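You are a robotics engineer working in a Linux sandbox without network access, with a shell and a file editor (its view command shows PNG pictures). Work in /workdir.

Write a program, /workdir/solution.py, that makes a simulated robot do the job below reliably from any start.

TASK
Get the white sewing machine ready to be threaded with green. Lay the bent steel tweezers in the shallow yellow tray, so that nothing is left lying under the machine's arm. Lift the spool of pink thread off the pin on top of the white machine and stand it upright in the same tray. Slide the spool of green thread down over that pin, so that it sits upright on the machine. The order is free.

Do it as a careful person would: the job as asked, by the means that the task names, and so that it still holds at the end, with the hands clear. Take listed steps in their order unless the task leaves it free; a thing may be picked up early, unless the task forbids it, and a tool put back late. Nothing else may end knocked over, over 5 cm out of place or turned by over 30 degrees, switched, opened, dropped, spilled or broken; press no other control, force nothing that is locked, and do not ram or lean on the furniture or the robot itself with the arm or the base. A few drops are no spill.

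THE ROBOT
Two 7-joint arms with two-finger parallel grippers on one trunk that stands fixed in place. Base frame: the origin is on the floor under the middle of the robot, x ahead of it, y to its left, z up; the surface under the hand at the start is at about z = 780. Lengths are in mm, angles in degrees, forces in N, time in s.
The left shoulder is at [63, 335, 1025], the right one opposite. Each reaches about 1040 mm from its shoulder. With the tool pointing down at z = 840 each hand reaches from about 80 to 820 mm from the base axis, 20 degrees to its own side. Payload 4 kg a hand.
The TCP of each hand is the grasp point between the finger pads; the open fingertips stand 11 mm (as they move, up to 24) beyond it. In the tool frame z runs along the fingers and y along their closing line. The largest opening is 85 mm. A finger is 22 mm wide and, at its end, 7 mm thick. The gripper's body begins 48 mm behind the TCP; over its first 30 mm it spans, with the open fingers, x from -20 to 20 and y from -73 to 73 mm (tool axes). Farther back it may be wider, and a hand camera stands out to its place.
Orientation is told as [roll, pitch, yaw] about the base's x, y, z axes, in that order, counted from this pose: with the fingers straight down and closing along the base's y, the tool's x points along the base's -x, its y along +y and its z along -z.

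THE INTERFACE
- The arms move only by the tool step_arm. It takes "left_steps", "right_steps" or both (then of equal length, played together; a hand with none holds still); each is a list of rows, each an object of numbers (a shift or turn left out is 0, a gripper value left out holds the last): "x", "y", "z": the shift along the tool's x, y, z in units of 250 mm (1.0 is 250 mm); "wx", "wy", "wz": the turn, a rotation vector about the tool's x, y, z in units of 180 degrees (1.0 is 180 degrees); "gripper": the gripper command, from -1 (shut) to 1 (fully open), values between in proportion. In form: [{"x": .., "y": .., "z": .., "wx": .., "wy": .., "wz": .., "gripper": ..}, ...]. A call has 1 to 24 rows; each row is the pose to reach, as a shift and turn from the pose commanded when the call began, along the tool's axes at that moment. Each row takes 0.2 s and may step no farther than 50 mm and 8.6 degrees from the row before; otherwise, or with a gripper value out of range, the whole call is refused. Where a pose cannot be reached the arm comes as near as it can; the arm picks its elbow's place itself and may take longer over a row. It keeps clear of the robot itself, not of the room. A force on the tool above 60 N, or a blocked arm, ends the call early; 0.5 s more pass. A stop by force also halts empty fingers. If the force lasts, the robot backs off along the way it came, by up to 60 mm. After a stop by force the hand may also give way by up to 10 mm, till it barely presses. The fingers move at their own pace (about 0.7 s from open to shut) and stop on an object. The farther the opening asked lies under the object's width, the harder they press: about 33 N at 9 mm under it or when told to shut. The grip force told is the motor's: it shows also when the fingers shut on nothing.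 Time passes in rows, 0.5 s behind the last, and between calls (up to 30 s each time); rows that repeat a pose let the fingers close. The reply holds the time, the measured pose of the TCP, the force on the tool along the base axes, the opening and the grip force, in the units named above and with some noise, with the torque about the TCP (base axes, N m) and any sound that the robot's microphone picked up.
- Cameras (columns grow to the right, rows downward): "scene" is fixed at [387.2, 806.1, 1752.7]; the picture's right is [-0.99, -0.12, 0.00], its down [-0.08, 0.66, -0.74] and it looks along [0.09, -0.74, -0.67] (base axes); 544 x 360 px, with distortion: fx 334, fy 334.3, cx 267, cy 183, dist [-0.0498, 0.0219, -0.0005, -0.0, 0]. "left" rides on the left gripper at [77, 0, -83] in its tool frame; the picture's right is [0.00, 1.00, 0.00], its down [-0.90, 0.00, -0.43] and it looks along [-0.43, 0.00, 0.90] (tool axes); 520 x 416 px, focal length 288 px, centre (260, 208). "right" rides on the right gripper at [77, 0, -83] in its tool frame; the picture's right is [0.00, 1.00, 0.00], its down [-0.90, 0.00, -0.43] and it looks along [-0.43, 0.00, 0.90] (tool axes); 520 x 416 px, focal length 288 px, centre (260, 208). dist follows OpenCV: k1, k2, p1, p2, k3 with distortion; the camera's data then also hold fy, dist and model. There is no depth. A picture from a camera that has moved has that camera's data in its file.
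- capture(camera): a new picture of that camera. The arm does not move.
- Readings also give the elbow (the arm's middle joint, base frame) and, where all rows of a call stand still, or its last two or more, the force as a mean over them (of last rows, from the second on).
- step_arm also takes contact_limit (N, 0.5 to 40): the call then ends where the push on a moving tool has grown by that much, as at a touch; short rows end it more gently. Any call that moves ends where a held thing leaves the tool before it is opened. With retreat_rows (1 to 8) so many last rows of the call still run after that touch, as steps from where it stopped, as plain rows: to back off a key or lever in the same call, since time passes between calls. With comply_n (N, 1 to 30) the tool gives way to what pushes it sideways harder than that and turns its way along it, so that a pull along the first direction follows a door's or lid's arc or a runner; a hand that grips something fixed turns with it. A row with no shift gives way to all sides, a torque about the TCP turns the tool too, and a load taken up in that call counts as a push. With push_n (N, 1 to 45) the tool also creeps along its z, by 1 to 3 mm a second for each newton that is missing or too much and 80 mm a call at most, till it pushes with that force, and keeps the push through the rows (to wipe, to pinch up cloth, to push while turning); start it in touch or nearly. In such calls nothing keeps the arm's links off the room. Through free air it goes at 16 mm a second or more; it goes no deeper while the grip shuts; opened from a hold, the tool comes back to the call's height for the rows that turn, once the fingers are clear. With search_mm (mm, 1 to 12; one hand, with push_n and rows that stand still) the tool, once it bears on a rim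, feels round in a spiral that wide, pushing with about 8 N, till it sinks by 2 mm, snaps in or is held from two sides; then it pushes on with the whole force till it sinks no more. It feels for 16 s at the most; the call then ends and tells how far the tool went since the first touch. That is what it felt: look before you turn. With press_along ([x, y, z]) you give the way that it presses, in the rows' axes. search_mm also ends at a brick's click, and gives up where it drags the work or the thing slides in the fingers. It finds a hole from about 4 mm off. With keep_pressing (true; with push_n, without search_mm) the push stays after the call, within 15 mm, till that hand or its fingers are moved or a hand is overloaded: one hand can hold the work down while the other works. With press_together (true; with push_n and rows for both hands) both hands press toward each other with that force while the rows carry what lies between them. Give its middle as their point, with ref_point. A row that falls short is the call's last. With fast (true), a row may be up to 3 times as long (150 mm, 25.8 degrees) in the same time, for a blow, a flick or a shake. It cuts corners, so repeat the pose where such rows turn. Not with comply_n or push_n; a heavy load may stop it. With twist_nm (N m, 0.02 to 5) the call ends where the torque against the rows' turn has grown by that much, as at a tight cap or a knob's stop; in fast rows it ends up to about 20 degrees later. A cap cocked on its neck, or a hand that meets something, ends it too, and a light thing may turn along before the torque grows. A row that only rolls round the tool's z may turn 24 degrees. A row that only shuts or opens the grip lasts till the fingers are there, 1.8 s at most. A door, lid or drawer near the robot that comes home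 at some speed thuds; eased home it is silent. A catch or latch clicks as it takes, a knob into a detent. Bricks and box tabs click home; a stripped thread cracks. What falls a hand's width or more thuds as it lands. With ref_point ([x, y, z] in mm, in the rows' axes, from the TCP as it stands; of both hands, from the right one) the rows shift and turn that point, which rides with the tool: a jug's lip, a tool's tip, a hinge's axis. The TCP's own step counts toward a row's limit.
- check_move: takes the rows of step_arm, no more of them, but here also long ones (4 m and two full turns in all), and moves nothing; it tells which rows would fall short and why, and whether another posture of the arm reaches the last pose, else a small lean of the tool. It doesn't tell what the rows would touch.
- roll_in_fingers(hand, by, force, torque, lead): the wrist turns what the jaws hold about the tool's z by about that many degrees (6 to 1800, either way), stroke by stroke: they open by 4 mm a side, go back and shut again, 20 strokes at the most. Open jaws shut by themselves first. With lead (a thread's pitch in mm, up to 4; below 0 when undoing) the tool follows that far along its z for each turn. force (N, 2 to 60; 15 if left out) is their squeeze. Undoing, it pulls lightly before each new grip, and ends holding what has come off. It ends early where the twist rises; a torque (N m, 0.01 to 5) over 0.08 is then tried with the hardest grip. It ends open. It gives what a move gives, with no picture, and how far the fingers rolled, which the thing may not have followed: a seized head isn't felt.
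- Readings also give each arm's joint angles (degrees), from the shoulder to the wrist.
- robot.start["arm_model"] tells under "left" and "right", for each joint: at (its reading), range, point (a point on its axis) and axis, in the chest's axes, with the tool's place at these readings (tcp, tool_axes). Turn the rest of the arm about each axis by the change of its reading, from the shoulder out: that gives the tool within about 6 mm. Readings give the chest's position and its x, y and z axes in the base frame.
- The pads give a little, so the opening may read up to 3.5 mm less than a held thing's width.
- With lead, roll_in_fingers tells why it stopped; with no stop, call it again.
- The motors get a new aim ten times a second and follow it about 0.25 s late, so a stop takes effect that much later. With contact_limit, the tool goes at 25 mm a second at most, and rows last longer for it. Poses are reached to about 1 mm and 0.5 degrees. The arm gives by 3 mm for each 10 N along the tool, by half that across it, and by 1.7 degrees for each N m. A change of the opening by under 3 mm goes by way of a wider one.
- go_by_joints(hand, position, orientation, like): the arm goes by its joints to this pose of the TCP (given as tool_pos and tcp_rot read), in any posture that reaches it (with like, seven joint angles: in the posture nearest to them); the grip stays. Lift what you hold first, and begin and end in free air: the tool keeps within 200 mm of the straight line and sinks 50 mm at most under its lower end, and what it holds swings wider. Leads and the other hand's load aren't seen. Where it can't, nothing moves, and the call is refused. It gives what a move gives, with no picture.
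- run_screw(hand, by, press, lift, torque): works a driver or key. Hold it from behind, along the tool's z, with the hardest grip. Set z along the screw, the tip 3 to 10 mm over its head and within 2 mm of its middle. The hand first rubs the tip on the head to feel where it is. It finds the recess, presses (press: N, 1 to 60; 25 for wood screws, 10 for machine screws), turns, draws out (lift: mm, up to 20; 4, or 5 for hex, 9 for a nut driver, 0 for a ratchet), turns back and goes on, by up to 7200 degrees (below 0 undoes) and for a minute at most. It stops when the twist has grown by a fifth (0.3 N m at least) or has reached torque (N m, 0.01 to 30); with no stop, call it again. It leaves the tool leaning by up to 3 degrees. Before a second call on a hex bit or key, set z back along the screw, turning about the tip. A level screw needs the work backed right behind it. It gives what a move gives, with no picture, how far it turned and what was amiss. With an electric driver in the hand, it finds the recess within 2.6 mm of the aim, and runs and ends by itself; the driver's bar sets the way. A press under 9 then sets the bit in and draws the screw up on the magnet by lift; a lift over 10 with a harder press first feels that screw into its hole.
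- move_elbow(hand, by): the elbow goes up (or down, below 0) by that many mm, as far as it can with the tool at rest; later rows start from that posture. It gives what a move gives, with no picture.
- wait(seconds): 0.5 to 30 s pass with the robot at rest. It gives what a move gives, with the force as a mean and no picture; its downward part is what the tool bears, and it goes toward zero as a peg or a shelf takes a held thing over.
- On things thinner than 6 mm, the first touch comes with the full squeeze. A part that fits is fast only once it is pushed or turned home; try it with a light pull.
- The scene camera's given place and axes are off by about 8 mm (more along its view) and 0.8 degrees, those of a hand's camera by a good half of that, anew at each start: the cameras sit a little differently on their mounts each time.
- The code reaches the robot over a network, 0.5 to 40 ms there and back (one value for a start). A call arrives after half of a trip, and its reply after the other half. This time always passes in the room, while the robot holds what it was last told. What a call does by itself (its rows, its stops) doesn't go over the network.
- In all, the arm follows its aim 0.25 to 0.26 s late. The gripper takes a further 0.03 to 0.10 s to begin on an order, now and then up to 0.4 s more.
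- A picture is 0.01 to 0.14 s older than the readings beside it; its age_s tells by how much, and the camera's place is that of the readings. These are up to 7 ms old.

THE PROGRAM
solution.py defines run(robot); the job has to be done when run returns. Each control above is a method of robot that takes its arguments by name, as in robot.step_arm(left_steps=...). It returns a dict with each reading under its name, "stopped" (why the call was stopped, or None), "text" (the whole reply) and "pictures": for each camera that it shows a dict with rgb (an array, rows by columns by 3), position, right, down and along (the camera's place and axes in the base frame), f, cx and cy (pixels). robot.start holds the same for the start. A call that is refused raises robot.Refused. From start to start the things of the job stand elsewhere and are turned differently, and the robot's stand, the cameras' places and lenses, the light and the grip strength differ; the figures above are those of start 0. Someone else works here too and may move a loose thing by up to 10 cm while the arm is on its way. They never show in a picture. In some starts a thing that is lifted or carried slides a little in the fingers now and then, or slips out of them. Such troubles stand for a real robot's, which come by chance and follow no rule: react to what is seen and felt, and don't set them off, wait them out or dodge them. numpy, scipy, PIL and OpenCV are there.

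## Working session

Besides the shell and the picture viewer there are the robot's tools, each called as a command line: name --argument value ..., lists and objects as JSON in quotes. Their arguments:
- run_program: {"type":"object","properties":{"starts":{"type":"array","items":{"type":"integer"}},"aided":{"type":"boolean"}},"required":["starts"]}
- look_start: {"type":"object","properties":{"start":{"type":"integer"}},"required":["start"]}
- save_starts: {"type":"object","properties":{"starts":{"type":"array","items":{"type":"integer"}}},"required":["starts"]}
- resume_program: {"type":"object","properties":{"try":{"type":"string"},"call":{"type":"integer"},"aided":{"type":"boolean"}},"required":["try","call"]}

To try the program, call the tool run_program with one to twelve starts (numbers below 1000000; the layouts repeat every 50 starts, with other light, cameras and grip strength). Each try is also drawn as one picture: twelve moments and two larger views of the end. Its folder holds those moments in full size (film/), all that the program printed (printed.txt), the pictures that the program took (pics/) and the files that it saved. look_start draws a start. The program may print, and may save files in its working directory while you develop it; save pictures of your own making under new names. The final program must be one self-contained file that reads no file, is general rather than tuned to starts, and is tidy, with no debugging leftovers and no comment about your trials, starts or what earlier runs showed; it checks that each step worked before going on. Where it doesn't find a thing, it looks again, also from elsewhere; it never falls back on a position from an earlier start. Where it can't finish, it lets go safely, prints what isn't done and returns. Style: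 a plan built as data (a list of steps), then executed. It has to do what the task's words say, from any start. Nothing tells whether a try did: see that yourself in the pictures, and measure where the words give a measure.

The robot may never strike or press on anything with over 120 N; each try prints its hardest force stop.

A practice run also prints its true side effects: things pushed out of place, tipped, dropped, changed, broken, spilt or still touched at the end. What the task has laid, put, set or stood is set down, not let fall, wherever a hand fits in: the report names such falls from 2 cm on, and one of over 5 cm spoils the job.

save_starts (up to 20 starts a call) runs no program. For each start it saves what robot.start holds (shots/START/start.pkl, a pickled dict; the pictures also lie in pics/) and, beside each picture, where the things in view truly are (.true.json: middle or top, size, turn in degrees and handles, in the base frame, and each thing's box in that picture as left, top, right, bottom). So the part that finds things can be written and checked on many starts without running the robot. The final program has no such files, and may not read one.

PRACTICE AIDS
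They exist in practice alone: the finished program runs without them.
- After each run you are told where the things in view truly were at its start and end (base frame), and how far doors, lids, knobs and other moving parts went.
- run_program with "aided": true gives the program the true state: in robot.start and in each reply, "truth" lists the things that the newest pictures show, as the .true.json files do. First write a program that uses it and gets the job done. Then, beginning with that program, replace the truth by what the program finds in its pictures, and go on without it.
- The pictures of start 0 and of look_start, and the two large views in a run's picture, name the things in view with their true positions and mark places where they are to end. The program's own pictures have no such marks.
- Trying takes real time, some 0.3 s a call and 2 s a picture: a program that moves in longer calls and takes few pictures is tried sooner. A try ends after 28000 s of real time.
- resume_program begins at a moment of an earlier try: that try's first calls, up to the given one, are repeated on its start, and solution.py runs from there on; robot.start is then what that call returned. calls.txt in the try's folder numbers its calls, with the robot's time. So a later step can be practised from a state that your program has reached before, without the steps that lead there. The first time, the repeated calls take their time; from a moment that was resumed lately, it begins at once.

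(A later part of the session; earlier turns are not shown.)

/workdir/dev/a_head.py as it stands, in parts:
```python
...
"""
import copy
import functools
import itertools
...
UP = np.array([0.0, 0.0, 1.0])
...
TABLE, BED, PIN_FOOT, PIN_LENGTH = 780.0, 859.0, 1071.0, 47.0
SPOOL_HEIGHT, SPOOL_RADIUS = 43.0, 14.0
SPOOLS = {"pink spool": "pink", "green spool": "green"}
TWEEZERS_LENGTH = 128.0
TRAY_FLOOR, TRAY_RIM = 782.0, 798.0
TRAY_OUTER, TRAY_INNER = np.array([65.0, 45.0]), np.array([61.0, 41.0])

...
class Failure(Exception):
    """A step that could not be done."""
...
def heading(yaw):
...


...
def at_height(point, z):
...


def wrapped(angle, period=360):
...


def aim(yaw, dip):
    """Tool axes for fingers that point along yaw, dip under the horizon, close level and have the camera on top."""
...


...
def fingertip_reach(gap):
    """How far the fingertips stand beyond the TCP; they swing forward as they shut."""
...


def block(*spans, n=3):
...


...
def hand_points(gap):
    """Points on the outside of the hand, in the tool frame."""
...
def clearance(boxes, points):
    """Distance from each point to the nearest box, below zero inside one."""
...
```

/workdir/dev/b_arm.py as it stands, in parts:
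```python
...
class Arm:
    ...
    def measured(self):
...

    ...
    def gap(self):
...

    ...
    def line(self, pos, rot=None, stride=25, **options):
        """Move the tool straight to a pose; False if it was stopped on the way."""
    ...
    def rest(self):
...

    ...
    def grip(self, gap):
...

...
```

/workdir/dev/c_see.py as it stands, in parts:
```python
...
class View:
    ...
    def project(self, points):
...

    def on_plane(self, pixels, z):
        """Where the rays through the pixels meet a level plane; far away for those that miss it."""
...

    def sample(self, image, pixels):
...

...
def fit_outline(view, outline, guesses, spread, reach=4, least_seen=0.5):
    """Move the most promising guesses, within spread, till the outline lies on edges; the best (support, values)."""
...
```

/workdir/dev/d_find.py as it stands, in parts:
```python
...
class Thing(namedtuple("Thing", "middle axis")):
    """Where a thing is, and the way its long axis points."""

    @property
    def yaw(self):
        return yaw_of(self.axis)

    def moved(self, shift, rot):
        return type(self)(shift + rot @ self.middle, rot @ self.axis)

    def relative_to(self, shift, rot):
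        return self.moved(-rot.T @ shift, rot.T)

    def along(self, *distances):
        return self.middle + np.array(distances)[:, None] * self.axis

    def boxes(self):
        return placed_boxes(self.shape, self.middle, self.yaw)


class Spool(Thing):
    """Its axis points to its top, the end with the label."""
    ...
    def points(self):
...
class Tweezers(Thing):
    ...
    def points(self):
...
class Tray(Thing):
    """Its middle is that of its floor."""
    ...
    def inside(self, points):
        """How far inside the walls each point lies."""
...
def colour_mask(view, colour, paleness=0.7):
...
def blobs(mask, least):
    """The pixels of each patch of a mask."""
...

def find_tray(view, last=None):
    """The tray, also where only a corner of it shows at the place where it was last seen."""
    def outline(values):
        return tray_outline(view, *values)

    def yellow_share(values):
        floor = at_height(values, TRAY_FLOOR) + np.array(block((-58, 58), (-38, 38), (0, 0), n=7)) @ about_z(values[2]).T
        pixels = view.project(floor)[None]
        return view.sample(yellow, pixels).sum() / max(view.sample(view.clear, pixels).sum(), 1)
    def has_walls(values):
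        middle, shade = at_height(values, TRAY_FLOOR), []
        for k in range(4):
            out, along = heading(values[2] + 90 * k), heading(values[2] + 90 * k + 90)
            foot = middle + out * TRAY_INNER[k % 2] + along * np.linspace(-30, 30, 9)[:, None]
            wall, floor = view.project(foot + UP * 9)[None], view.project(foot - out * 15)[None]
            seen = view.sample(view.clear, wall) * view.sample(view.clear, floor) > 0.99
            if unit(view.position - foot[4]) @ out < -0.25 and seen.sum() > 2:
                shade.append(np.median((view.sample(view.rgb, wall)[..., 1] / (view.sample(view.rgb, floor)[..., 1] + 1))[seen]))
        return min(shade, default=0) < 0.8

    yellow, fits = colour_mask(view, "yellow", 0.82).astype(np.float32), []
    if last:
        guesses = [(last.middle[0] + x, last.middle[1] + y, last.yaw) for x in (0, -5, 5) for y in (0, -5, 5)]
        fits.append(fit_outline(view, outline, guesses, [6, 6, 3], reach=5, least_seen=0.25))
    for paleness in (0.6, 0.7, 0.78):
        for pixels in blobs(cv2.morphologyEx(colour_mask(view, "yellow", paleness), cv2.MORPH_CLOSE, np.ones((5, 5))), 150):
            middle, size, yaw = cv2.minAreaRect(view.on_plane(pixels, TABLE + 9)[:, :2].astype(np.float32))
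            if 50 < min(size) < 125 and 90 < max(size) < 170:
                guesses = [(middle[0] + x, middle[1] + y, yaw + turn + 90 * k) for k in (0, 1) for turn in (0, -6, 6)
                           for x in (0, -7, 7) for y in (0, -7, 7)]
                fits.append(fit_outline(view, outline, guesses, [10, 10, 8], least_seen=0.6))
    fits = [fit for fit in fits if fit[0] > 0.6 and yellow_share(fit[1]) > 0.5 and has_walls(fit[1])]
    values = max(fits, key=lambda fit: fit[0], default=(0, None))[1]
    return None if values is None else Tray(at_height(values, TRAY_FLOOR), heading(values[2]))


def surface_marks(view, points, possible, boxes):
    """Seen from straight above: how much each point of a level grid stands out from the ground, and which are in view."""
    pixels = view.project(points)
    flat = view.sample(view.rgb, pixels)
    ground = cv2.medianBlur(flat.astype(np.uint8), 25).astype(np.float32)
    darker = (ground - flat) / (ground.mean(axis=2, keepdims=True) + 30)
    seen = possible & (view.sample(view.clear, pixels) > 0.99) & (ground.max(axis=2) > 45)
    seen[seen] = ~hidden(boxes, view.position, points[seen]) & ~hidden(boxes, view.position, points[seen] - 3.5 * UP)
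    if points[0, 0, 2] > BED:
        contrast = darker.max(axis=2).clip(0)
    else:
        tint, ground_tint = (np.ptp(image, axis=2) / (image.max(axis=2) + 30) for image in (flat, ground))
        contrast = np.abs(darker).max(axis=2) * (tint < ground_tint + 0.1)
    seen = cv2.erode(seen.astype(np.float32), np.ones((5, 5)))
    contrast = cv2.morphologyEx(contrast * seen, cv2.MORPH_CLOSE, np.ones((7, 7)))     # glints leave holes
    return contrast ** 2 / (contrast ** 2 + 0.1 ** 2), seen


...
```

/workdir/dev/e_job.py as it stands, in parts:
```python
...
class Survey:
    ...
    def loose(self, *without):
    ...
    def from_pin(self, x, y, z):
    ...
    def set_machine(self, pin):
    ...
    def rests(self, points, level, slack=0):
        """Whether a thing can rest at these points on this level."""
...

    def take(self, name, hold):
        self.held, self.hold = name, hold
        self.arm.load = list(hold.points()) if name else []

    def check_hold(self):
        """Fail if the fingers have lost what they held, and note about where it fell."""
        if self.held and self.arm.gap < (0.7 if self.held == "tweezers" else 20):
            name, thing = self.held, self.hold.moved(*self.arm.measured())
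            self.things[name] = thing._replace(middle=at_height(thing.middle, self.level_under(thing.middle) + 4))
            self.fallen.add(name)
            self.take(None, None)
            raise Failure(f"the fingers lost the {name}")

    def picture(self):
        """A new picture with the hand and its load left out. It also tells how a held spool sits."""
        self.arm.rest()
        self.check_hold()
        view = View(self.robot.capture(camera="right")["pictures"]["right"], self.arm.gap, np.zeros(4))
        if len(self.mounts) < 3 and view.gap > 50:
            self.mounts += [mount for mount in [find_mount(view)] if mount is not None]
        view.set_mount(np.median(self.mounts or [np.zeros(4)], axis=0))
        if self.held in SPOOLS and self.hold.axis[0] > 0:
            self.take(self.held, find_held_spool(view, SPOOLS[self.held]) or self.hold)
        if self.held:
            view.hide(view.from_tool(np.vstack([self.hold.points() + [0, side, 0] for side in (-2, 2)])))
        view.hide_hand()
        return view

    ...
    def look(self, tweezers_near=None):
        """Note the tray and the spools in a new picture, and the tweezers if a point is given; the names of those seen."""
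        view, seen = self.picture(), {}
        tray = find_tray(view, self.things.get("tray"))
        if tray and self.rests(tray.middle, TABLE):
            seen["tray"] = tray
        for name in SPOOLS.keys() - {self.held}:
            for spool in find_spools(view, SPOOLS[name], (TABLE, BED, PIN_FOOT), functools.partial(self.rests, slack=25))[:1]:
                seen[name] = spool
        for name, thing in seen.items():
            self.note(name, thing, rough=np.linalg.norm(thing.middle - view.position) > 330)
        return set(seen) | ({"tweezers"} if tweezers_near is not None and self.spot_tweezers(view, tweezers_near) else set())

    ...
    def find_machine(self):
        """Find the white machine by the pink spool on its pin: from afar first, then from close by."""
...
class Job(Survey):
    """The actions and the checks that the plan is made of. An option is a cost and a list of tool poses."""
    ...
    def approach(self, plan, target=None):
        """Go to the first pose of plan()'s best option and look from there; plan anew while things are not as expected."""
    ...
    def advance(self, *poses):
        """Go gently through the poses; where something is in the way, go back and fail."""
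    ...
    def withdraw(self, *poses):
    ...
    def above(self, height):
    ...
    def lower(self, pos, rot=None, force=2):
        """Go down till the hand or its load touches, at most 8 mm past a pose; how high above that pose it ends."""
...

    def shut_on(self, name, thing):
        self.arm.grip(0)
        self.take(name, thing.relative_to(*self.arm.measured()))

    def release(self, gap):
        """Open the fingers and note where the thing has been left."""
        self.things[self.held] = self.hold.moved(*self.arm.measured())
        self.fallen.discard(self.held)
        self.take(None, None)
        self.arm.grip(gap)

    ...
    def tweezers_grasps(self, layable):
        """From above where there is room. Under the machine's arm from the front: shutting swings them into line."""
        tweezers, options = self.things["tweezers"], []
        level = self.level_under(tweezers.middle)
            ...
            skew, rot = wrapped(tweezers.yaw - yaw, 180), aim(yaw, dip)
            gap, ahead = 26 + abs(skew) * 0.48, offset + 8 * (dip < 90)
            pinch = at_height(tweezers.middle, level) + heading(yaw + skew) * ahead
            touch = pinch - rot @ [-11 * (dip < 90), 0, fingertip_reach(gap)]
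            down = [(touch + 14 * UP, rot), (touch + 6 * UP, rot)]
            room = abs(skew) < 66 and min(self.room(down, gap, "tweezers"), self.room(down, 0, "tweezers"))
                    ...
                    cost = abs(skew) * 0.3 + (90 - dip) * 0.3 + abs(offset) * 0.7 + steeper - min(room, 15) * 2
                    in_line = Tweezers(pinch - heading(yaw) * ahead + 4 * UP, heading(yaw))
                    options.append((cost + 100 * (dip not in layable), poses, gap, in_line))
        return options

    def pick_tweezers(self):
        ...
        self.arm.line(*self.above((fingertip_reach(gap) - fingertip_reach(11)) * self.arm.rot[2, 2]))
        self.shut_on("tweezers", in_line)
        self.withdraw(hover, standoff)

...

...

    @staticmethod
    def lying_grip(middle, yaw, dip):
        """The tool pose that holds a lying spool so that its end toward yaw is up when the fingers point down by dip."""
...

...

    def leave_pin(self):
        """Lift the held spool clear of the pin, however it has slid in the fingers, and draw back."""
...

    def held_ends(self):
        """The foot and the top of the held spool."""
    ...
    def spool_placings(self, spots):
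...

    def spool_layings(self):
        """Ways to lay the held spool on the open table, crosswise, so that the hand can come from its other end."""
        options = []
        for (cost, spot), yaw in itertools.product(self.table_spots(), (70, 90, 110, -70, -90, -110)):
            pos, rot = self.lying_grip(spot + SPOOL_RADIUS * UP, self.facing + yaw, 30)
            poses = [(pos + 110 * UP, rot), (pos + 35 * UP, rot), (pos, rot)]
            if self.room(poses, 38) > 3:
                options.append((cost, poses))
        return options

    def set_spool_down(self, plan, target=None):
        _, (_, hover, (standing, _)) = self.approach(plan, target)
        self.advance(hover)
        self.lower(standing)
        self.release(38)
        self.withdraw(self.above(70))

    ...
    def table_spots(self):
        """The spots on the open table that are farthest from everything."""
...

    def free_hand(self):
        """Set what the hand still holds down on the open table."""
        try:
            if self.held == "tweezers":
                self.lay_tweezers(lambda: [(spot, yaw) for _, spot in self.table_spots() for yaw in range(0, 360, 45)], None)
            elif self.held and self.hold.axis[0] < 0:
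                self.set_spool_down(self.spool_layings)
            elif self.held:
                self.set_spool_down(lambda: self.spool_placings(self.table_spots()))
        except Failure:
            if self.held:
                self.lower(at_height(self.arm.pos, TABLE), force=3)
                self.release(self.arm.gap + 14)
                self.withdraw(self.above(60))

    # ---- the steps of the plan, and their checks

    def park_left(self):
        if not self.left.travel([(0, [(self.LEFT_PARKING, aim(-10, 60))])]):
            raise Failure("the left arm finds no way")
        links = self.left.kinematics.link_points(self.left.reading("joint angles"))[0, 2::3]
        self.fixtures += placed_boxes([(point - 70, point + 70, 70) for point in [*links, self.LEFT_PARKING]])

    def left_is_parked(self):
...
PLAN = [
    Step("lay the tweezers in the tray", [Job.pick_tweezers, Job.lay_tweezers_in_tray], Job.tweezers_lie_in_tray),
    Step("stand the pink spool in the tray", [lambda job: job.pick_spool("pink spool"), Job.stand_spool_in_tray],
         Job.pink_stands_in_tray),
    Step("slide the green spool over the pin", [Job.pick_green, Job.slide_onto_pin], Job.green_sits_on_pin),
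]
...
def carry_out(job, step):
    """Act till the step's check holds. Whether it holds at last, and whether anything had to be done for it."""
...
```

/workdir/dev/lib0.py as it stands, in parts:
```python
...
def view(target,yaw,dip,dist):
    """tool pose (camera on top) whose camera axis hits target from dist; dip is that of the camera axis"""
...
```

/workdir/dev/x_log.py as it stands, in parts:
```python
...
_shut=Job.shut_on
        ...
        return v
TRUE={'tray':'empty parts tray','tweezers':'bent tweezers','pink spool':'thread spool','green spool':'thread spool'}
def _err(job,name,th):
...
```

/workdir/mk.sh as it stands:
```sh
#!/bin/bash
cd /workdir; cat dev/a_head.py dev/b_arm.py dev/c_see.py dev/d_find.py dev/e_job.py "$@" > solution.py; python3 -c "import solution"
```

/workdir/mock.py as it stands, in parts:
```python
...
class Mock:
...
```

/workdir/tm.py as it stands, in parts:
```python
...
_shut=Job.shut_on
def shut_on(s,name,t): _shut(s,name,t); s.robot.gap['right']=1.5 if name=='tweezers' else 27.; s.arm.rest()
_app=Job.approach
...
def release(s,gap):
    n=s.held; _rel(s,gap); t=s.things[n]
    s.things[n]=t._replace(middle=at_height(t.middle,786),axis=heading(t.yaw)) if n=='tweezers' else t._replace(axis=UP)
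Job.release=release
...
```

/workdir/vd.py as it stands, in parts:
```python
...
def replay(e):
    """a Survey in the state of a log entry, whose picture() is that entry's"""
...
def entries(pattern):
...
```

```bash
cd /workdir && ./tr.sh 023_start9 175 310; echo; ./tr.sh 023_start8 175 300; echo;  ./tr.sh 023_start26 50 165; echo; ./tr.sh 023_start13 205 250
```

```text
180.9 travel [358 134 900] yaw 90 dip 33; pic 13; saw pi err[0 2 -3] 0/0; 
190.3 travel [269 -28 896] yaw 120 dip 33; pic 14; saw gr err[-1 -1 0] 0/0 | pi err[0 2 -3] 0/0 | tr err[-1 -1 0] 0; 
195.0 travel [250 30 877] yaw 130 dip 29; pic 15; saw gr err[-1 0 0] 0/0 | tr err[6 0 0] 0;  196.0 approach green spool [206 83 872] yaw 130 dip 29; shut green spool gap 0.3 [-7.1 0.3 10.9] [87 0 -50]; stop 3 [205.6 82.8 806.9] [-0.3 0.9 -0.7] gap 0.3; 205.1 lower [206 83 812] -5.0; 206.2 release 46; 
210.1 travel [270 -27 890] yaw 120 dip 33; pic 16; saw gr err[-1 0 0] 0/0 | pi err[0 2 -3] 0/0 | tr err[6 0 0] 0; 
215.5 travel [268 -50 877] yaw 130 dip 29; pic 17; saw gr err[-1 0 0] 0/0 | tr err[6 0 0] 0;  216.5 approach green spool [223 3 872] yaw 130 dip 29; shut green spool gap 26.7 [-7 -1.8 10.4] [86 0 -50]; STOP joints stopped the held thing left the tool; 
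233.2 travel None;  233.2 approach FAIL the fingers lost the green spool; 
235.8 travel [413 45 881] yaw 90 dip 33; pic 18; saw gr err[0 -1 0] 90/90 y-106 | pi err[-2 4 -3] 0/0 | tr err[1 0 0] 0; 
238.3 travel None;  238.3 approach green spool FAIL there is no clear way to the green spool; 
243.9 travel [496 -36 889] yaw 60 dip 33; pic 19; saw gr err[0 0 0] 90/90 y-105 | tr err[1 0 0] 0; 
244.9 travel None;  244.9 approach green spool FAIL there is no clear way to the green spool; 
247.8 travel [496 -35 889] yaw 60 dip 33; pic 20; saw gr err[0 0 0] 90/90 y-105 | pi err[-2 4 -3] 0/0 | tr err[1 0 0] 0; 
248.8 travel None;  248.8 approach green spool FAIL there is no clear way to the green spool; 
251.8 travel [496 -35 889] yaw 60 dip 33; pic 21; saw gr err[0 0 0] 90/90 y-105 | tr err[1 0 0] 0; 
261.2 travel [356 173 938] yaw 75 dip 66; pic 22; saw gr err[0 0 0] 90/90 y-105 | tw err[-2 0 -1] 0 clarity 0.86; 
271.0 travel [355 136 896] yaw 90 dip 33; pic 23; saw pi err[-1 2 -3] 0/0; 
276.3 travel [496 -35 889] yaw 60 dip 33; pic 24; saw gr err[0 0 0] 90/90 y-105 | pi err[-1 2 -3] 0/0 | tr err[1 0 0] 0; 
277.3 travel None;  277.3 approach green spool FAIL there is no clear way to the green spool; 
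280.6 travel [496 -35 889] yaw 60 dip 33; pic 25; saw gr err[0 0 0] 90/90 y-105 | pi err[-1 2 -3] 0/0 | tr err[1 0 0] 0; 
281.7 travel None;  281.7 approach green spool FAIL there is no clear way to the green spool; 
284.6 travel [496 -35 889] yaw 60 dip 33; pic 26; saw gr err[0 0 0] 90/90 y-105 | pi err[-1 2 -3] 0/0 | tr err[1 0 0] 0; 
285.6 travel None;  285.6 approach green spool FAIL there is no clear way to the green spool; 
288.6 travel [496 -35 889] yaw 60 dip 33; pic 27; saw gr err[0 0 0] 90/90 y-105 | pi err[-1 2 -3] 0/0 | tr err[1 0 0] 0; 
289.6 travel None;  289.6 approach green spool FAIL there is no clear way to the green spool; 
292.5 travel [496 -35 889] yaw 60 dip 33; pic 28; saw gr err[0 0 0] 90/90 y-105 | pi err[-1 2 -3] 0/0 | tr err[1 0 0] 0; 
293.5 travel None;  293.5 approach green spool FAIL there is no clear way to the green spool; 
296.5 travel [496 -35 889] yaw 60 dip 33; pic 29; saw gr err[0 0 0] 90/90 y-105 | pi err[-1 2 -3] 0/0 | tr err[1 0 0] 0; 
304.8 travel [355 173 938] yaw 75 dip 66; pic 30; saw gr err[0 0 0] 90/90 y-105 | tw err[-2 0 -1] 1 clarity 0.87; 


175.0 travel [409 84 899] yaw 90 dip 33; pic 13; saw pi err[0 3 -3] 0/0; 
183.3 travel [346 -341 896] yaw 75 dip 33; pic 14; saw gr err[0 1 0] 0/0 | tr err[0 -1 0] 0; 
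187.5 travel [381 -287 877] yaw 90 dip 29; pic 15; saw gr err[0 1 0] 0/0 | tr err[0 -1 0] 0;  188.6 approach green spool [380 -218 872] yaw 90 dip 29; shut green spool gap 0.2 [-7 -0.5 9.3] [87 0 -50]; stop 3 [380.8 -217.4 805.9] [-0.5 0.5 0.2] gap 0.2; 198.2 lower [380 -218 812] -5.9; 199.3 release 46; 
203.2 travel [346 -342 890] yaw 75 dip 33; pic 16; saw gr err[0 0 0] 0/0 | tr err[0 -1 0] 0; 
208.0 travel [388 -365 877] yaw 70 dip 29; pic 17; saw gr err[0 0 0] 0/0 | tr err[0 -1 0] 0;  209.0 approach green spool [411 -300 872] yaw 70 dip 29; shut green spool gap 27.0 [-6.4 -0.5 10.4] [87 0 -50]; 
230.8 travel [691 -228 1159] yaw 20 dip 29; pic 18 gap 27.0 hold [-10.2 0.2 6.5] gr err[-1 0 0] 1/3; saw;  231.8 approach [751 -204 1105] yaw 20 dip 29; stop 21 [750.8 -205.1 1105.7] [0.1 0.2 1.5] gap 27.0; 242.4 lower [751 -204 1105] 1.2; pic 19 gap 27.0 hold [-10 0.1 6.3] gr err[-1 0 0] 1/3; 243.4 seated True; 245.0 release 46; 
249.5 travel [626 -239 1158] yaw 15 dip 26; pic 20; saw gr err[1 1 -1] 0/0; 
257.2 travel [411 129 938] yaw 75 dip 66; pic 21; saw tw err[4 7 -1] 2 clarity 0.85; 
268.0 travel [416 170 921] yaw 58 dip 90; pic 22; saw tr err[2 0 0] 0 | tw err[-1 2 -1] 1 clarity 0.73;  269.0 approach tweezers [418 176 812] yaw 57 dip 90; stop 7 [417.6 175.4 806.3] [0.8 0.6 0.6] gap 26.2; 280.8 lower [418 176 806] 0.3; shut tweezers gap 2.2 [12.5 0.1 20.6] [100 0 0]; 
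288.4 travel [426 186 963] yaw 56 dip 100; pic 23 gap 2.2 hold [12.5 0.1 20.6] tw err[0 2 -2] -1; saw pi err[-1 0 -3] 0/0 | tr err[1 0 0] 0;  289.4 approach tray [412 176 813] yaw 55 dip 92; stop 4 [412.5 176.9 808.8] [-0.2 -0.4 -1.2] gap 2.2; 


56.2 travel [541 -141 923] yaw -29 dip 26; pic 4; saw tw err[-2 2 -2] 0 clarity 0.60; 
69.4 travel [557 -208 929] yaw -4 dip 37; pic 5; saw tw err[-2 2 -2] 0 clarity 0.85;  70.4 approach tweezers [656 -216 883] yaw -4 dip 25; stop 6 [656.2 -215.9 881.9] [0.8 -0.5 0.4] gap 58.2; 80.7 lower [656 -216 877] 4.7; shut tweezers gap 0.0 [-20.3 0.9 15.1] [42 0 91]; stop 1 the held thing left the tool[655.3 -215.7 890.8] [-0.3 0.1 -0.3] gap 0.0; 
92.5 travel [498 -313 896] yaw 60 dip 41; pic 6; saw tr err[-2 -1 0] 0 clarity 0.17; 
106.5 travel [541 -141 923] yaw -29 dip 26; pic 7; saw tw err[-1 5 -2] 0 clarity 0.73; 
117.1 travel [556 -184 929] yaw -19 dip 25; pic 8; saw tw err[-3 2 -2] 0 clarity 0.80;  118.1 approach tweezers [648 -220 884] yaw -19 dip 25; stop 7 [648.3 -219.9 879.4] [0.6 -0.2 0.1] gap 53.2; 129.0 lower [648 -220 878] 1.7; shut tweezers gap 2.2 [-9 0.8 25.2] [42 0 91]; 
141.6 travel [308 126 914] yaw -57 dip 34; pic 9 gap 2.2 hold [-9 0.8 25.2] tw err[-2 3 -1] -1; saw gr err[-3 2 0] 0/0 | tr err[-1 2 0] 0;  142.6 approach tray [361 46 812] yaw -57 dip 26; stop 4 [360.5 46.3 805.8] [0.4 0 -0.9] gap 2.2; 154.4 lower [361 46 808] -1.8; 155.3 release 18; 


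212.3 travel [939 -167 1157] yaw 10 dip 25; pic 16 gap 26.9 hold [-6.4 0.1 6.4] gr err[0 0 0] 3/4; saw;  213.4 approach [998 -155 1101] yaw 10 dip 26; stop 20 [999 -155.8 1105.7] [1.1 0.6 -1.5] gap 26.9; 223.6 lower [998 -155 1101] 4.7; pic 17 gap 26.9 hold [-5.8 -0.1 2.2] gr err[-4 -1 2] 5/3; 224.7 seated False; stop 2 it sank and bears again, or is held from two sides; the com [999 -156.1 1102.5] [1.2 1.1 -0.4] gap 26.9; pic 18 gap 26.9 hold [-5.9 0.1 2.9] gr err[-3 -1 3] 4/3; 232.3 seated True; 233.9 release 46; 
240.4 travel [869 -157 1160] yaw 0 dip 26; pic 19; saw gr err[-2 1 -1] 0/0; 
248.2 travel [652 171 938] yaw 75 dip 66; pic 20; saw tw err[-3 -1 -1] 1 clarity 0.88; 
```

```bash
cd /workdir && cat > tv8.py <<'E'
from vd import *
import sys,vd
src=open('dev/d_find.py').read(); a=src.index('def find_tray'); b=src.index('def surface_marks')
code=src[a:b].replace('return min(shade, default=0) < 0.8','SH.append(np.round(shade,2)); return min(shade, default=0) < 0.8').replace('    fits = [fit for fit in fits if','    DB.append([(round(f[0],2),round(float(yellow_share(f[1])),2),has_walls(f[1]) and "",SH[-1]) for f in fits][:2])\n    fits = [fit for fit in fits if')
SH=[];DB=[]; exec(code)
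for e in entries(sys.argv[1]):
    if 'tray' not in e['things']: continue
    s,v=replay(e); T=[o for o in e['truth'] if 'empty parts' in o['name']]
    if not T: continue
    c=Tray(np.array(T[0]['top']),heading(90)); vis=v.sample(v.clear,v.project(c.middle+np.array(block((-45,45),(-65,65),(0,0))))[None]).mean()
    if vis<.7: continue
    t=find_tray(v,s.things['tray'])
    if not t or np.linalg.norm(t.middle-c.middle)>6: print(e['run'],e['tag'],t and t.middle-c.middle,int(np.linalg.norm(c.middle-v.position)),DB[-1])
E
python3 tv8.py '023*'
```

```text
023_start13 3 [-3.88 -6.    0.  ] 267 [(0.76, 1.0, '', array([0.36, 0.57], dtype=float32)), (0.34, 0.37, np.False_, array([0.92], dtype=float32))]
023_start13 7 None 265 [(0.63, 0.23, '', array([0.48], dtype=float32)), (0.64, 0.23, '', array([0.47], dtype=float32))]
023_start13 14 [-3.83 -7.62  0.  ] 473 [(0.7, 0.78, '', array([0.43], dtype=float32)), (0.71, 0.78, '', array([0.43], dtype=float32))]
023_start13 20 None 262 [(0.62, 0.18, '', array([0.41], dtype=float32)), (0.61, 0.17, '', array([0.46], dtype=float32))]
023_start13 21 [294.65 247.77   0.  ] 294 [(0.66, 0.85, '', array([0.4], dtype=float32)), (0.78, 0.96, '', array([], dtype=float64))]
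023_start26 10 None 263 [(0.72, 0.46, '', array([0.37], dtype=float32)), (0.71, 0.46, '', array([0.37], dtype=float32))]
023_start26 23 None 263 [(0.72, 0.3, '', array([0.38], dtype=float32)), (0.71, 0.31, '', array([0.36], dtype=float32))]
023_start8 13 None 265 [(0.74, 0.84, np.False_, array([1.08], dtype=float32)), (0.65, 1.0, np.False_, array([0.99], dtype=float32))]
023_start8 21 None 272 [(0.74, 0.4, '', array([0.48], dtype=float32)), (0.74, 0.4, '', array([0.47], dtype=float32))]
023_start8 24 None 273 [(0.73, 0.39, '', array([0.44], dtype=float32)), (0.71, 0.39, '', array([0.47], dtype=float32))]
023_start8 25 None 265 [(0.75, 0.87, np.False_, array([1.69], dtype=float32)), (0.66, 1.0, np.False_, array([0.99], dtype=float32))]
023_start8 27 None 272 [(0.72, 0.44, '', array([0.46], dtype=float32)), (0.72, 0.44, '', array([0.48], dtype=float32))]
023_start8 28 None 263 [(0.75, 0.86, np.False_, array([1.83], dtype=float32)), (0.68, 1.0, np.False_, array([0.99], dtype=float32))]
023_start9 13 None 265 [(0.77, 0.87, np.False_, array([1.66], dtype=float32)), (0.68, 1.0, np.False_, array([0.98], dtype=float32))]
023_start9 22 None 269 [(0.74, 0.48, '', array([0.43], dtype=float32)), (0.73, 0.48, '', array([0.45], dtype=float32))]
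023_start9 23 None 261 [(0.77, 0.84, np.False_, array([1.35], dtype=float32)), (0.71, 1.0, np.False_, array([0.98], dtype=float32))]
023_start9 30 None 269 [(0.75, 0.47, '', array([0.48], dtype=float32)), (0.75, 0.47, '', array([0.48], dtype=float32))]
023_start9 31 None 262 [(0.78, 0.88, np.False_, array([1.51], dtype=float32)), (0.72, 1.0, np.False_, array([0.98], dtype=float32))]
```

```bash
cd /workdir && python3 - <<'E'
def sub(f,a,b):
    s=open(f).read(); assert s.count(a)==1,(f,a,s.count(a)); open(f,'w').write(s.replace(a,b))
def between(f,a,b,new):
    s=open(f).read(); i=s.index(a); j=s.index(b,i); open(f,'w').write(s[:i]+new+s[j:])
f='dev/d_find.py'
sub(f,'def find_tray(view, last=None):','def find_tray(view, last, rests):')
sub(f,'''                shade.append(np.median((view.sample(view.rgb, wall)[..., 1] / (view.sample(view.rgb, floor)[..., 1] + 1))[seen]))
        return min(shade, default=0) < 0.8''','''                ratio = view.sample(view.rgb, wall)[..., 1] / (view.sample(view.rgb, floor)[..., 1] + 1)
                shade.append(np.percentile(ratio[seen], 30))
        return min(shade, default=1) < 0.8''')
between(f,'''    if last:
        guesses''','def surface_marks','''    for paleness in (0.6, 0.7, 0.78):
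        for pixels in blobs(cv2.morphologyEx(colour_mask(view, "yellow", paleness), cv2.MORPH_CLOSE, np.ones((5, 5))), 150):
            middle, size, yaw = cv2.minAreaRect(view.on_plane(pixels, TABLE + 9)[:, :2].astype(np.float32))
            if 50 < min(size) < 125 and 90 < max(size) < 170 and rests(at_height(middle, TABLE), TABLE):
                guesses = [(middle[0] + x, middle[1] + y, yaw + turn + 90 * k) for k in (0, 1) for turn in (0, -6, 6)
                           for x in (0, -7, 7) for y in (0, -7, 7)]
                fits.append(fit_outline(view, outline, guesses, [10, 10, 8], least_seen=0.6))
    fits = [fit for fit in fits if yellow_share(fit[1]) > 0.5 and has_walls(fit[1])]
    if last:
        guesses = [(last.middle[0] + x, last.middle[1] + y, last.yaw) for x in (0, -5, 5) for y in (0, -5, 5)]
        fit = fit_outline(view, outline, guesses, [6, 6, 3], reach=5, least_seen=0.25)
        fits += [fit] if yellow_share(fit[1]) > 0.1 else []
    share, values = max(fits, key=lambda fit: fit[0], default=(0, None))
    return Tray(at_height(values, TRAY_FLOOR), heading(values[2])) if share > 0.58 else None


''')
f='dev/e_job.py'
sub(f,'''        tray = find_tray(view, self.things.get("tray"))
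        if tray and self.rests(tray.middle, TABLE):
''','''        tray = find_tray(view, self.things.get("tray"), self.rests)
        if tray:
''')
sub(f,'''            gap, ahead = 26 + abs(skew) * 0.48, offset + 8 * (dip < 90)
            pinch = at_height(tweezers.middle, level) + heading(yaw + skew) * ahead
            touch = pinch - rot @ [-11 * (dip < 90), 0, fingertip_reach(gap)]
''','''            gap, pinch = 26 + abs(skew) * 0.48, at_height(tweezers.middle, level) + heading(yaw + skew) * offset
            slanted = dip < 90      # then only the pads' lower corners reach down, and they must reach past the pinch
            touch = pinch + heading(yaw) * 8 * slanted - rot @ [-11 * slanted, 0, fingertip_reach(gap)]
''')
sub(f,'heading(yaw) * ahead + 4 * UP','heading(yaw) * offset + 4 * UP')
sub(f,'''        if self.held in SPOOLS and self.hold.axis[0] > 0:''','''        if self.holds_spool_top_up:''')
sub(f,'''    def take(self, name, hold):''','''    @property
    def holds_spool_top_up(self):
        """Whether a spool is so in the fingers that it is upright when they point a little downward."""
        return self.held in SPOOLS and self.hold.axis @ aim(0, 40)[2] > np.cos(np.radians(38))

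    def take(self, name, hold):''')
between(f,'''    @staticmethod
    def lying_grip''','    def leave_pin','''    def spool_grips(self, spool, dips):
        """Costs and tool poses. Those that do not leave it top up in the fingers serve to get it to a better place."""
        if not spool.lying:
            for dip, yaw in itertools.product(dips, range(-40, 50, 10) if self.on_pin(spool) else range(-180, 180, 10)):
                rot = aim(self.facing + yaw, dip)
                yield abs(dip - dips[0]) * 3, spool.middle + 7.5 * UP - rot[:, 2] * 6, rot
            return
        ways = [(0, 0, dip + 90) for dip in dips] + [(0, turn, dips[0] + 90) for turn in (-15, 15)]
        ways += [(150, turn + skew, dip) for turn in range(0, 360, 90) for skew in (0, -15, 15) for dip in (85, 65, 45, 30)]
        for cost, turn, dip in ways:
            rot, tip = aim(spool.yaw + turn, dip), fingertip_reach(28)
            pos = spool.middle - rot[:, 2] * (tip - 11) + spool.axis * 8 * (dip > 90)
            pos[2] = spool.middle[2] - 11 - min((rot @ [x, 0, tip])[2] for x in (-11, 11))
            yield cost + abs(wrapped(turn, 90)) + abs(dip - dips[0] - 90) * 0.3, pos, rot

    def spool_grasps(self, name):
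        spool, options = self.things[name], []
        dips = self.SPOOL_DIPS if name == "pink spool" else (self.pin_dip, self.pin_dip + 3)
        for cost, pos, rot in self.spool_grips(spool, dips):
            poses = [(pos - rot[:, 2] * (100 if spool.lying else 80) + 25 * UP, rot), (pos, rot), (pos + 60 * UP, rot)]
            width = 2 * SPOOL_RADIUS + 17 * abs(rot[:, 1] @ spool.axis)
            for play in (18, 10):
                room = self.room(poses, round(width + play), name)
                if room > 2:
                    options.append((cost - min(room, 30) + (18 - play) * 2, poses, width + play))
                    break
        return options

    def pick_spool(self, name):
        _, (standoff, work, lifted), gap = self.approach(lambda: self.spool_grasps(name), name)
        spool = self.things[name]
        on_pin = self.on_pin(spool)
        self.arm.grip(gap)
        self.advance(work)
        self.shut_on(name, spool)
        if self.arm.gap < 20:
            self.release(gap)
            self.withdraw(standoff)
            raise Failure(f"the {name} was not between the fingers")
        if on_pin:
            self.picture()
            self.pin_dip = round(np.degrees(np.arcsin(-work[1][2, 2])))
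            if np.linalg.norm((self.held_ends()[1] - spool.middle)[:2]) < 5:     # in the fingers it shows best
                self.set_machine(self.held_ends()[1])
        if not self.arm.line(*lifted, stride=6, contact_limit=15):
            self.check_hold()
            self.lower(work[0], force=4)
            self.release(gap)
            self.withdraw(standoff)
            raise Failure(f"the {name} is stuck")
        if on_pin:
            self.leave_pin()
        if not self.holds_spool_top_up:
            raise Failure(f"the {name} has to be laid down and taken anew")

''')
between(f,'    def spool_layings','    def set_spool_down','''    def spool_layings(self):
        """Ways to lay the held spool on the open table, best crosswise, where the hand can come from either end."""
        axis, options = self.hold.axis, []
        dip = 70 if abs(axis[1]) > 0.7 else np.degrees(np.arctan2(axis[0], axis[2])) % 180
        for (cost, spot), yaw in itertools.product(self.table_spots(), range(0, 360, 30)):
            rot = aim(self.facing + yaw, dip)
            pos = spot + SPOOL_RADIUS * UP - rot @ self.hold.middle
            pos[2] = max(pos[2], TABLE + 3 - (hand_points(28) @ rot[2]).min())
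            poses = [(pos + 110 * UP, rot), (pos + 35 * UP, rot), (pos, rot)]
            if self.room(poses, 54) > 3:
                options.append((cost + 40 * abs(rot @ axis @ heading(self.facing)), poses))
        return options

''')
sub(f,'''        self.release(38)
''','''        self.release(self.arm.gap + 11)
''')
between(f,'    def free_hand','    # ---- the steps','''    def free_hand(self):
        """Set what the hand still holds down on the open table or, if there is no way there, on what lies below."""
        def lay_tweezers():
            self.lay_tweezers(lambda: [(spot, yaw) for _, spot in self.table_spots() for yaw in range(0, 360, 45)], None)

        def stand_spool():
            self.set_spool_down(lambda: self.spool_placings(self.table_spots()))

        def lay_spool():
            self.set_spool_down(self.spool_layings)

        def lower_here():
            self.lower(at_height(self.arm.pos, TABLE), force=3)
            self.release(self.arm.gap + 14)
            self.withdraw(self.above(60))

        ways = [lay_tweezers] if self.held == "tweezers" else [stand_spool] * self.holds_spool_top_up + [lay_spool]
        for way in ways + [lower_here]:
            if self.held:
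                with contextlib.suppress(Failure):
                    way()

''')
sub('dev/a_head.py','import copy\n','import contextlib\nimport copy\n')
sub('tv8.py',"t=find_tray(v,s.things['tray'])","t=find_tray(v,s.things['tray'],s.rests)")
s=open('tv8.py').read().split('\n'); open('tv8.py','w').write('\n'.join(l for l in s if not l.startswith(('src=','code=','SH='))).replace(',DB[-1]',''))
E
./mk.sh dev/x_log.py; python3 tv8.py '023*'; cat mock.py
```

```text
023_start13 3 [-3.88 -6.    0.  ] 267
023_start13 14 [-3.83 -7.62  0.  ] 473
"""kinematics-only stand-in for the robot, for planner tests"""
import pickle,json,numpy as np,warnings
from scipy.spatial.transform import Rotation as Rot
R0=np.diag([-1.,1,-1])
class Mock:
    class Refused(Exception): pass
    def __init__(s,n,Kin):
        s.start=pickle.load(open(f'shots/{n}/start.pkl','rb'))
        s.start['truth']=json.load(open(f'shots/{n}/pics/000_scene.true.json'))['things']
        s.K={a:Kin(s.start,a) for a in('left','right')}; s.q={a:s.K[a].at.copy() for a in s.K}
        s.gap={a:85. for a in s.K}; s.f={a:0. for a in s.K}; s.t=0; s.bad=[]; s.trav=0
    def rep(s):
        r=dict(stopped=None,clock=s.t,text='')
        for a in s.K:
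            p,R,_,_=s.K[a].forward(s.q[a])
            with warnings.catch_warnings():
                warnings.simplefilter('ignore'); e=Rot.from_matrix(R[0]@R0).as_euler('xyz',degrees=True)
            r.update({a+'_tool_pos':p[0].tolist(),a+'_tcp_rot':e.tolist(),a+'_joint angles':s.q[a].tolist(),a+'_finger_gap':s.gap[a],a+'_gripper_force':s.f[a],a+'_ft_force':[0,0,0]})
        return r
    def wait(s,seconds): return s.rep()
    def capture(s,camera): return dict(truth=s.start['truth'],pictures={camera:None})
    def go_by_joints(s,hand,position,orientation,like):
        R=Rot.from_euler('xyz',orientation,degrees=True).as_matrix()@R0
        q,ok=s.K[hand].solve(np.array(position),R,np.array([like]),10); s.t+=1+np.abs(q[0]-s.q[hand]).max()/20; s.q[hand]=q[0]; return s.rep()
    def step_arm(s,left_steps=None,right_steps=None,**k):
        a='left' if left_steps else 'right'; p,R,_,_=s.K[a].forward(s.q[a]); p=p[0];R=R[0]
        for r in left_steps or right_steps:
            if 'gripper' in r: s.gap[a]=(r['gripper']+1)*42.5; s.f[a]=40.*(r['gripper']==-1)
            P=p+R@[r.get(c,0)*250 for c in 'xyz']; Q=R@Rot.from_rotvec([r.get(c,0)*np.pi for c in('wx','wy','wz')]).as_matrix()
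            q,ok=s.K[a].solve(P,Q,s.q[a][None],8); s.q[a]=q[0]; s.t+=.2
            if not ok[0]: s.bad.append(np.round(P))
        s.t+=.5
        return s.rep()
```

```bash
cd /workdir && python3 - <<'E'
def sub(f,a,b):
    s=open(f).read(); assert s.count(a)==1,(f,a,s.count(a)); open(f,'w').write(s.replace(a,b))
def between(f,a,b,new):
    s=open(f).read(); i=s.index(a); j=s.index(b,i); open(f,'w').write(s[:i]+new+s[j:])
f='dev/e_job.py'
between(f,'    def shut_on','    def release','''    def shut_on(self, name, thing, *way_back):
        opening = self.arm.gap
        self.arm.grip(0)
        if self.arm.gap < THINNEST[name]:
            self.arm.grip(opening)
            self.withdraw(*way_back)
            raise Failure(f"the fingers missed the {name}")
        self.take(name, thing.relative_to(*self.arm.measured()))

''')
sub(f,'self.arm.gap < (0.7 if self.held == "tweezers" else 20):','self.arm.gap < THINNEST[self.held]:')
sub(f,'self.shut_on("tweezers", in_line)','self.shut_on("tweezers", in_line, hover, standoff)')
sub(f,'''        self.shut_on(name, spool)
        if self.arm.gap < 20:
            self.release(gap)
            self.withdraw(standoff)
            raise Failure(f"the {name} was not between the fingers")
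''','''        self.shut_on(name, spool, standoff)
''')
sub('dev/a_head.py','TWEEZERS_LENGTH = 128.0\n','TWEEZERS_LENGTH = 128.0\nTHINNEST = {"tweezers": 0.7, "pink spool": 20, "green spool": 20}     # under these openings the fingers are empty\n')
sub('tm.py',"def shut_on(s,name,t): _shut(s,name,t); s.robot.gap['right']=1.5 if name=='tweezers' else 27.; s.arm.rest()",
"def shut_on(s,name,t,*w): s.take(name,t.relative_to(*s.arm.measured())); s.robot.gap['right']=1.5 if name=='tweezers' else 27.+15*abs(s.hold.axis[1]); s.arm.rest()")
sub('tm.py',"else t._replace(axis=UP)","else t._replace(axis=UP) if not t.lying else Spool(at_height(t.middle,794),heading(t.yaw))")
E
cat > tm2.py <<'E'
"""planner test: dropped things at random places. tm2.py name seed count"""
from tm import *
import tm,io,contextlib
name={'g':'green spool','p':'pink spool','t':'tweezers'}[sys.argv[1]]; rng=np.random.default_rng(int(sys.argv[2]))
for k in range(int(sys.argv[3])):
    n=int(rng.choice([3,9,13,26,10,17,22])); m=Mock(n,Kinematics); j=Job(m)
    with contextlib.redirect_stdout(io.StringIO()): j.park_left(); j.find_machine()
    T=j.things; tray=T['tray']; kind=rng.choice(['bedfront','table','bytray','intray','bed'])
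    if name!='tweezers': T['tweezers']=Tweezers(tray.middle+4*UP,heading(57))
    if name=='green spool': T['pink spool']=Spool(tray.middle+[-14,36,21.5],UP)
    for _ in range(1000):
        yaw=rng.uniform(0,360)
        if kind=='bedfront': yaw=rng.choice([90,270])+rng.normal()*20; p=j.from_pin(rng.uniform(-165,-130),rng.uniform(-60,270),TABLE)
        if kind=='table': p=j.from_pin(rng.uniform(-480,-140),rng.uniform(-150,450),TABLE)
        if kind=='bytray': p=at_height(tray.middle,TABLE)+rng.uniform(-90,90,3)*[1,1,0]
        if kind=='intray': p=tray.middle+rng.uniform(-1,1,3)*[30,45,0]
        if kind=='bed': p=j.from_pin(rng.uniform(-100,-10),rng.uniform(70,250),BED)
        t=Tweezers(p+4*UP,heading(yaw)) if name=='tweezers' else Spool(p+14*UP,heading(yaw))
        pts=t.points() if name=='tweezers' else np.vstack([t.along(-21,0,21)+np.cross(UP,t.axis)*s for s in(-13,0,13)])
        if clearance(j.machine+j.loose(name,'tweezers'),pts).min()>0 and (tray.inside(p)>0)==(kind=='intray'): break
    else: continue
    T[name]=t; j.fallen.add(name); b=io.StringIO(); t0=time.time()
    with contextlib.redirect_stdout(b): ok=carry_out(j,PLAN['tpg'.index(sys.argv[1])])[0]
    o=b.getvalue(); import re
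    print('OK  ' if ok else 'FAIL',n,kind,np.round((p-j.pin)[:2]),int(yaw),'%ds'%(time.time()-t0),re.sub(r'Trying to [^:]*:|the |green spool|pink spool|there is |\n','',o)[:150],m.bad[:1] or '',flush=True)
E
./mk.sh dev/x_log.py; (python3 tm2.py g 1 22 > g1.txt 2>&1 &) ; python3 tm2.py p 2 18 > p1.txt 2>&1; sleep 30; cat g1.txt p1.txt
```

```text
OK   26 bytray [-396.  466.] 342 25s  gree y-17 d119 c-2; - y-40 d30 c-10; 
OK   22 bytray [-245.  468.] 174 13s  gree y174 d119 c-15; - y29 d29 c-10; 
Traceback (most recent call last):
  File "<string>", line 1378, in carry_out
  File "<string>", line 1341, in pick_green
  File "<string>", line 1171, in pick_spool
tm.Failure: the green spool has to be laid down and taken anew

During handling of the above exception, another exception occurred:

Traceback (most recent call last):
  File "/workdir/tm2.py", line 23, in <module>
    with contextlib.redirect_stdout(b): ok=carry_out(j,PLAN['tpg'.index(sys.argv[1])])[0]
                                           ~~~~~~~~~^^^^^^^^^^^^^^^^^^^^^^^^^^^^^^^^^^
  File "<string>", line 1381, in carry_out
  File "<string>", line 1297, in free_hand
TypeError: can't multiply sequence by non-int of type 'numpy.bool'
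OK   17 table [-203.  -95.] 107 16s  pink y107 d119 c-30; tray y59 d29 c-25; 
FAIL 13 intray [-328.  354.] 236 10s  no clear way to . no clear way to . no clear way to . no clear way to . no clear way to . 
FAIL 10 intray [-320.  350.] 169 10s  no clear way to . no clear way to . no clear way to . no clear way to . no clear way to . 
OK   22 table [-249.  360.] 318 15s  pink y-41 d113 c-8; tray y90 d23 c-24; 
OK   10 intray [-331.  393.] 146 16s  pink y146 d119 c-4; tray y90 d29 c-24; 
Traceback (most recent call last):
  File "<string>", line 1378, in carry_out
  File "<string>", line 1360, in <lambda>
  File "<string>", line 1171, in pick_spool
tm.Failure: the pink spool has to be laid down and taken anew

During handling of the above exception, another exception occurred:

Traceback (most recent call last):
  File "/workdir/tm2.py", line 23, in <module>
    with contextlib.redirect_stdout(b): ok=carry_out(j,PLAN['tpg'.index(sys.argv[1])])[0]
                                           ~~~~~~~~~^^^^^^^^^^^^^^^^^^^^^^^^^^^^^^^^^^
  File "<string>", line 1381, in carry_out
  File "<string>", line 1297, in free_hand
TypeError: can't multiply sequence by non-int of type 'numpy.bool'
```

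```bash
cd /workdir && python3 - <<'E'
def sub(f,a,b):
    s=open(f).read(); assert s.count(a)==1,(f,a,s.count(a)); open(f,'w').write(s.replace(a,b))
def between(f,a,b,new):
    s=open(f).read(); i=s.index(a); j=s.index(b,i); open(f,'w').write(s[:i]+new+s[j:])
f='dev/e_job.py'
sub(f,'''        ways = [lay_tweezers] if self.held == "tweezers" else [stand_spool] * self.holds_spool_top_up + [lay_spool]
        for way in ways + [lower_here]:''','''        ways = [stand_spool, lay_spool] if self.holds_spool_top_up else [lay_spool if self.held in SPOOLS else lay_tweezers]
        for way in ways + [lower_here]:''')
between(f,'        ways = [(0, 0, dip + 90)','    def spool_grasps','''        ways = [(0, 0, dip + 90, 3) for dip in dips] + [(0, turn, dips[0] + 90, 3) for turn in (-15, 15)]
        ways += [(150, turn + skew, dip, 3) for turn in range(0, 360, 90) for skew in (0, -15, 15) for dip in (85, 65, 45, 30)]
        ways += [(180, turn, dip, 19) for turn in (90, 270) for dip in (90, 60)]     # by its ends, over the tray's rim
        for cost, turn, dip, height in ways:
            rot, tip = aim(spool.yaw + turn, dip), fingertip_reach(28)
            pos = spool.middle - rot[:, 2] * (tip - 11) + spool.axis * 8 * (dip > 90)
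            pos[2] = spool.middle[2] - SPOOL_RADIUS + height - min((rot @ [x, 0, tip])[2] for x in (-11, 11))
            yield cost + abs(wrapped(turn, 90)) + abs(dip - dips[0] - 90) * 0.3, pos, rot

''')
E
./mk.sh dev/x_log.py; (python3 tm2.py g 1 20 > g1.txt 2>&1 &) ; timeout 560 python3 tm2.py p 2 20 > p1.txt 2>&1; cat g1.txt p1.txt
```

```text
OK   26 bytray [-396.  466.] 342 24s  gree y-17 d119 c-2; - y-40 d30 c-10; 
OK   22 bytray [-245.  468.] 174 15s  gree y174 d119 c-15; - y29 d29 c-10; 
OK   13 bytray [-393.  470.] 99 13s  gree y9 d45 c167;  has to be laid down and taken anew. - y0 d70 c-26; gree y104 d119 c-15; - y10 d28 c2; 
OK   13 bedfront [-163.  152.] 237 6s  gree y-122 d123 c-29; - y9 d30 c14; 
OK   17 bed [-77. 221.] 213 13s  gree y-146 d123 c-1; - y10 d33 c-10; 
OK   10 bytray [-280.  329.] 245 8s  gree y-129 d119 c11; - y20 d30 c-10; 
OK   13 bedfront [-142.  178.] 271 10s  gree y1 d45 c142;  has to be laid down and taken anew. - y0 d70 c-26; gree y-90 d119 c-30; - y10 d28 c2; 
OK   13 bed [-81. 185.] 101 11s  gree y11 d29 c170;  has to be laid down and taken anew. - y0 d70 c-26; gree y104 d119 c-15; - y10 d28 c2; 
OK   17 bed [-86. 157.] 346 13s  gree y-13 d45 c162;  has to be laid down and taken anew. - y-90 d44 c-26; gree y-89 d119 c-30; - y10 d29 c-10; 
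FAIL 13 bed [-41. 114.] 318 9s  no clear way to . no clear way to . no clear way to . no clear way to . no clear way to . 
OK   10 intray [-339.  369.] 59 19s  gree y59 d85 c158;  has to be laid down and taken anew. - y90 d85 c-21; gree y89 d119 c-30; - y10 d29 c-10; 
OK   17 bedfront [-150.  -25.] 264 13s  gree y-5 d45 c143;  has to be laid down and taken anew. - y0 d70 c-26; gree y-89 d119 c-30; - y10 d29 c-10; 
OK   3 table [-233.  242.] 136 12s  gree y136 d119 c-30; - y0 d29 c-10; 
OK   10 bedfront [-137.   53.] 87 197s  no clear way to . no clear way to . gree y-2 d45 c149;  has to be laid down and taken anew. - y180 d70 c-26; gree y-90 d123 c-29; - y10 d33 c-10; 
OK   22 bytray [-243.  339.] 70 22s  gree y-19 d85 c136;  has to be laid down and taken anew. - y180 d70 c-26; gree y-74 d119 c-15; - y20 d29 c-10; 
OK   13 bedfront [-160.   64.] 287 12s  gree y17 d45 c142;  has to be laid down and taken anew. - y0 d70 c-26; gree y-89 d119 c-30; - y9 d28 c2; 
OK   17 bedfront [-144.  217.] 69 14s  gree y-5 d65 c151;  has to be laid down and taken anew. - y29 d70 c-15; gree y105 d119 c-30; - y10 d29 c-10; 
OK   10 intray [-335.  373.] 131 18s  gree y-33 d85 c173;  has to be laid down and taken anew. - y-59 d84 c-11; gree y105 d119 c-30; - y-9 d30 c-10; 
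OK   3 table [-373.   38.] 102 11s  gree y102 d119 c-30; - y20 d29 c-10; 
OK   22 bytray [-283.  437.] 349 10s  gree y-25 d119 c11; - y-40 d29 c-10; 
OK   17 table [-203.  -95.] 107 35s  pink y107 d116 c-28; tray y75 d26 c-24; 
FAIL 13 intray [-328.  354.] 236 10s  no clear way to . no clear way to . no clear way to . no clear way to . no clear way to . 
OK   10 intray [-320.  350.] 169 31s  pink y79 d90 c180;  has to be laid down and taken anew. - y0 d70 c-15; pink y90 d116 c-28; tray y90 d25 c-24; 
OK   22 table [-249.  360.] 318 18s  pink y-41 d113 c-8; tray y90 d23 c-24; 
OK   10 intray [-331.  393.] 146 12s  pink y146 d119 c-4; tray y90 d29 c-24; 
OK   9 bytray [-415.  421.] 36 20s  pink y36 d85 c149;  has to be laid down and taken anew. - y90 d84 c-22; pink y90 d119 c-30; tray y90 d29 c-24; 
FAIL 9 bed [-65. 245.] 300 10s  no clear way to . no clear way to . no clear way to . no clear way to . no clear way to . 
OK   17 bytray [-404.  376.] 299 20s  pink y14 d85 c169;  has to be laid down and taken anew. - y0 d70 c-16; pink y-75 d119 c-30; tray y59 d29 c-25; 
OK   10 intray [-306.  408.] 181 15s  pink y-178 d119 c-4; tray y90 d29 c-24; 
OK   22 intray [-304.  360.] 182 22s  pink y-177 d119 c-2; tray y105 d29 c-25; 
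OK   22 bytray [-369.  297.] 4 28s  pink y94 d85 c151;  has to be laid down and taken anew. - y180 d70 c-26; pink y89 d119 c-30; tray y105 d29 c-25; 
OK   26 bedfront [-154.  -44.] 253 22s  pink y-106 d119 c-18; tray y105 d29 c-25; 
OK   22 intray [-331.  341.] 131 27s  pink y131 d85 c158;  has to be laid down and taken anew. - y90 d84 c-21; pink y89 d119 c-30; tray y105 d29 c-25; 
FAIL 13 bed [-73. 180.] 158 14s  no clear way to . no clear way to . no clear way to . no clear way to . no clear way to . 
OK   9 bedfront [-163.    9.] 108 65s  pink y123 d119 c-8; tray y105 d29 c-27; 
OK   22 bytray [-410.  328.] 277 14s  pink y-82 d119 c-2; tray y105 d30 c-25; 
OK   3 intray [-310.  411.] 325 16s  pink y-34 d113 c0; tray y90 d22 c-24; 
FAIL 17 bed [-92. 116.] 221 122s  pink y-48 d29 c170;  has to be laid down and taken anew. no clear way to . no clear way to . no clear way to . no clear way to . 
OK   3 intray [-335.  412.] 138 18s  pink y48 d85 c174;  has to be laid down and taken anew. - y180 d70 c-19; pink y-89 d119 c-30; tray y75 d29 c-24; 
```

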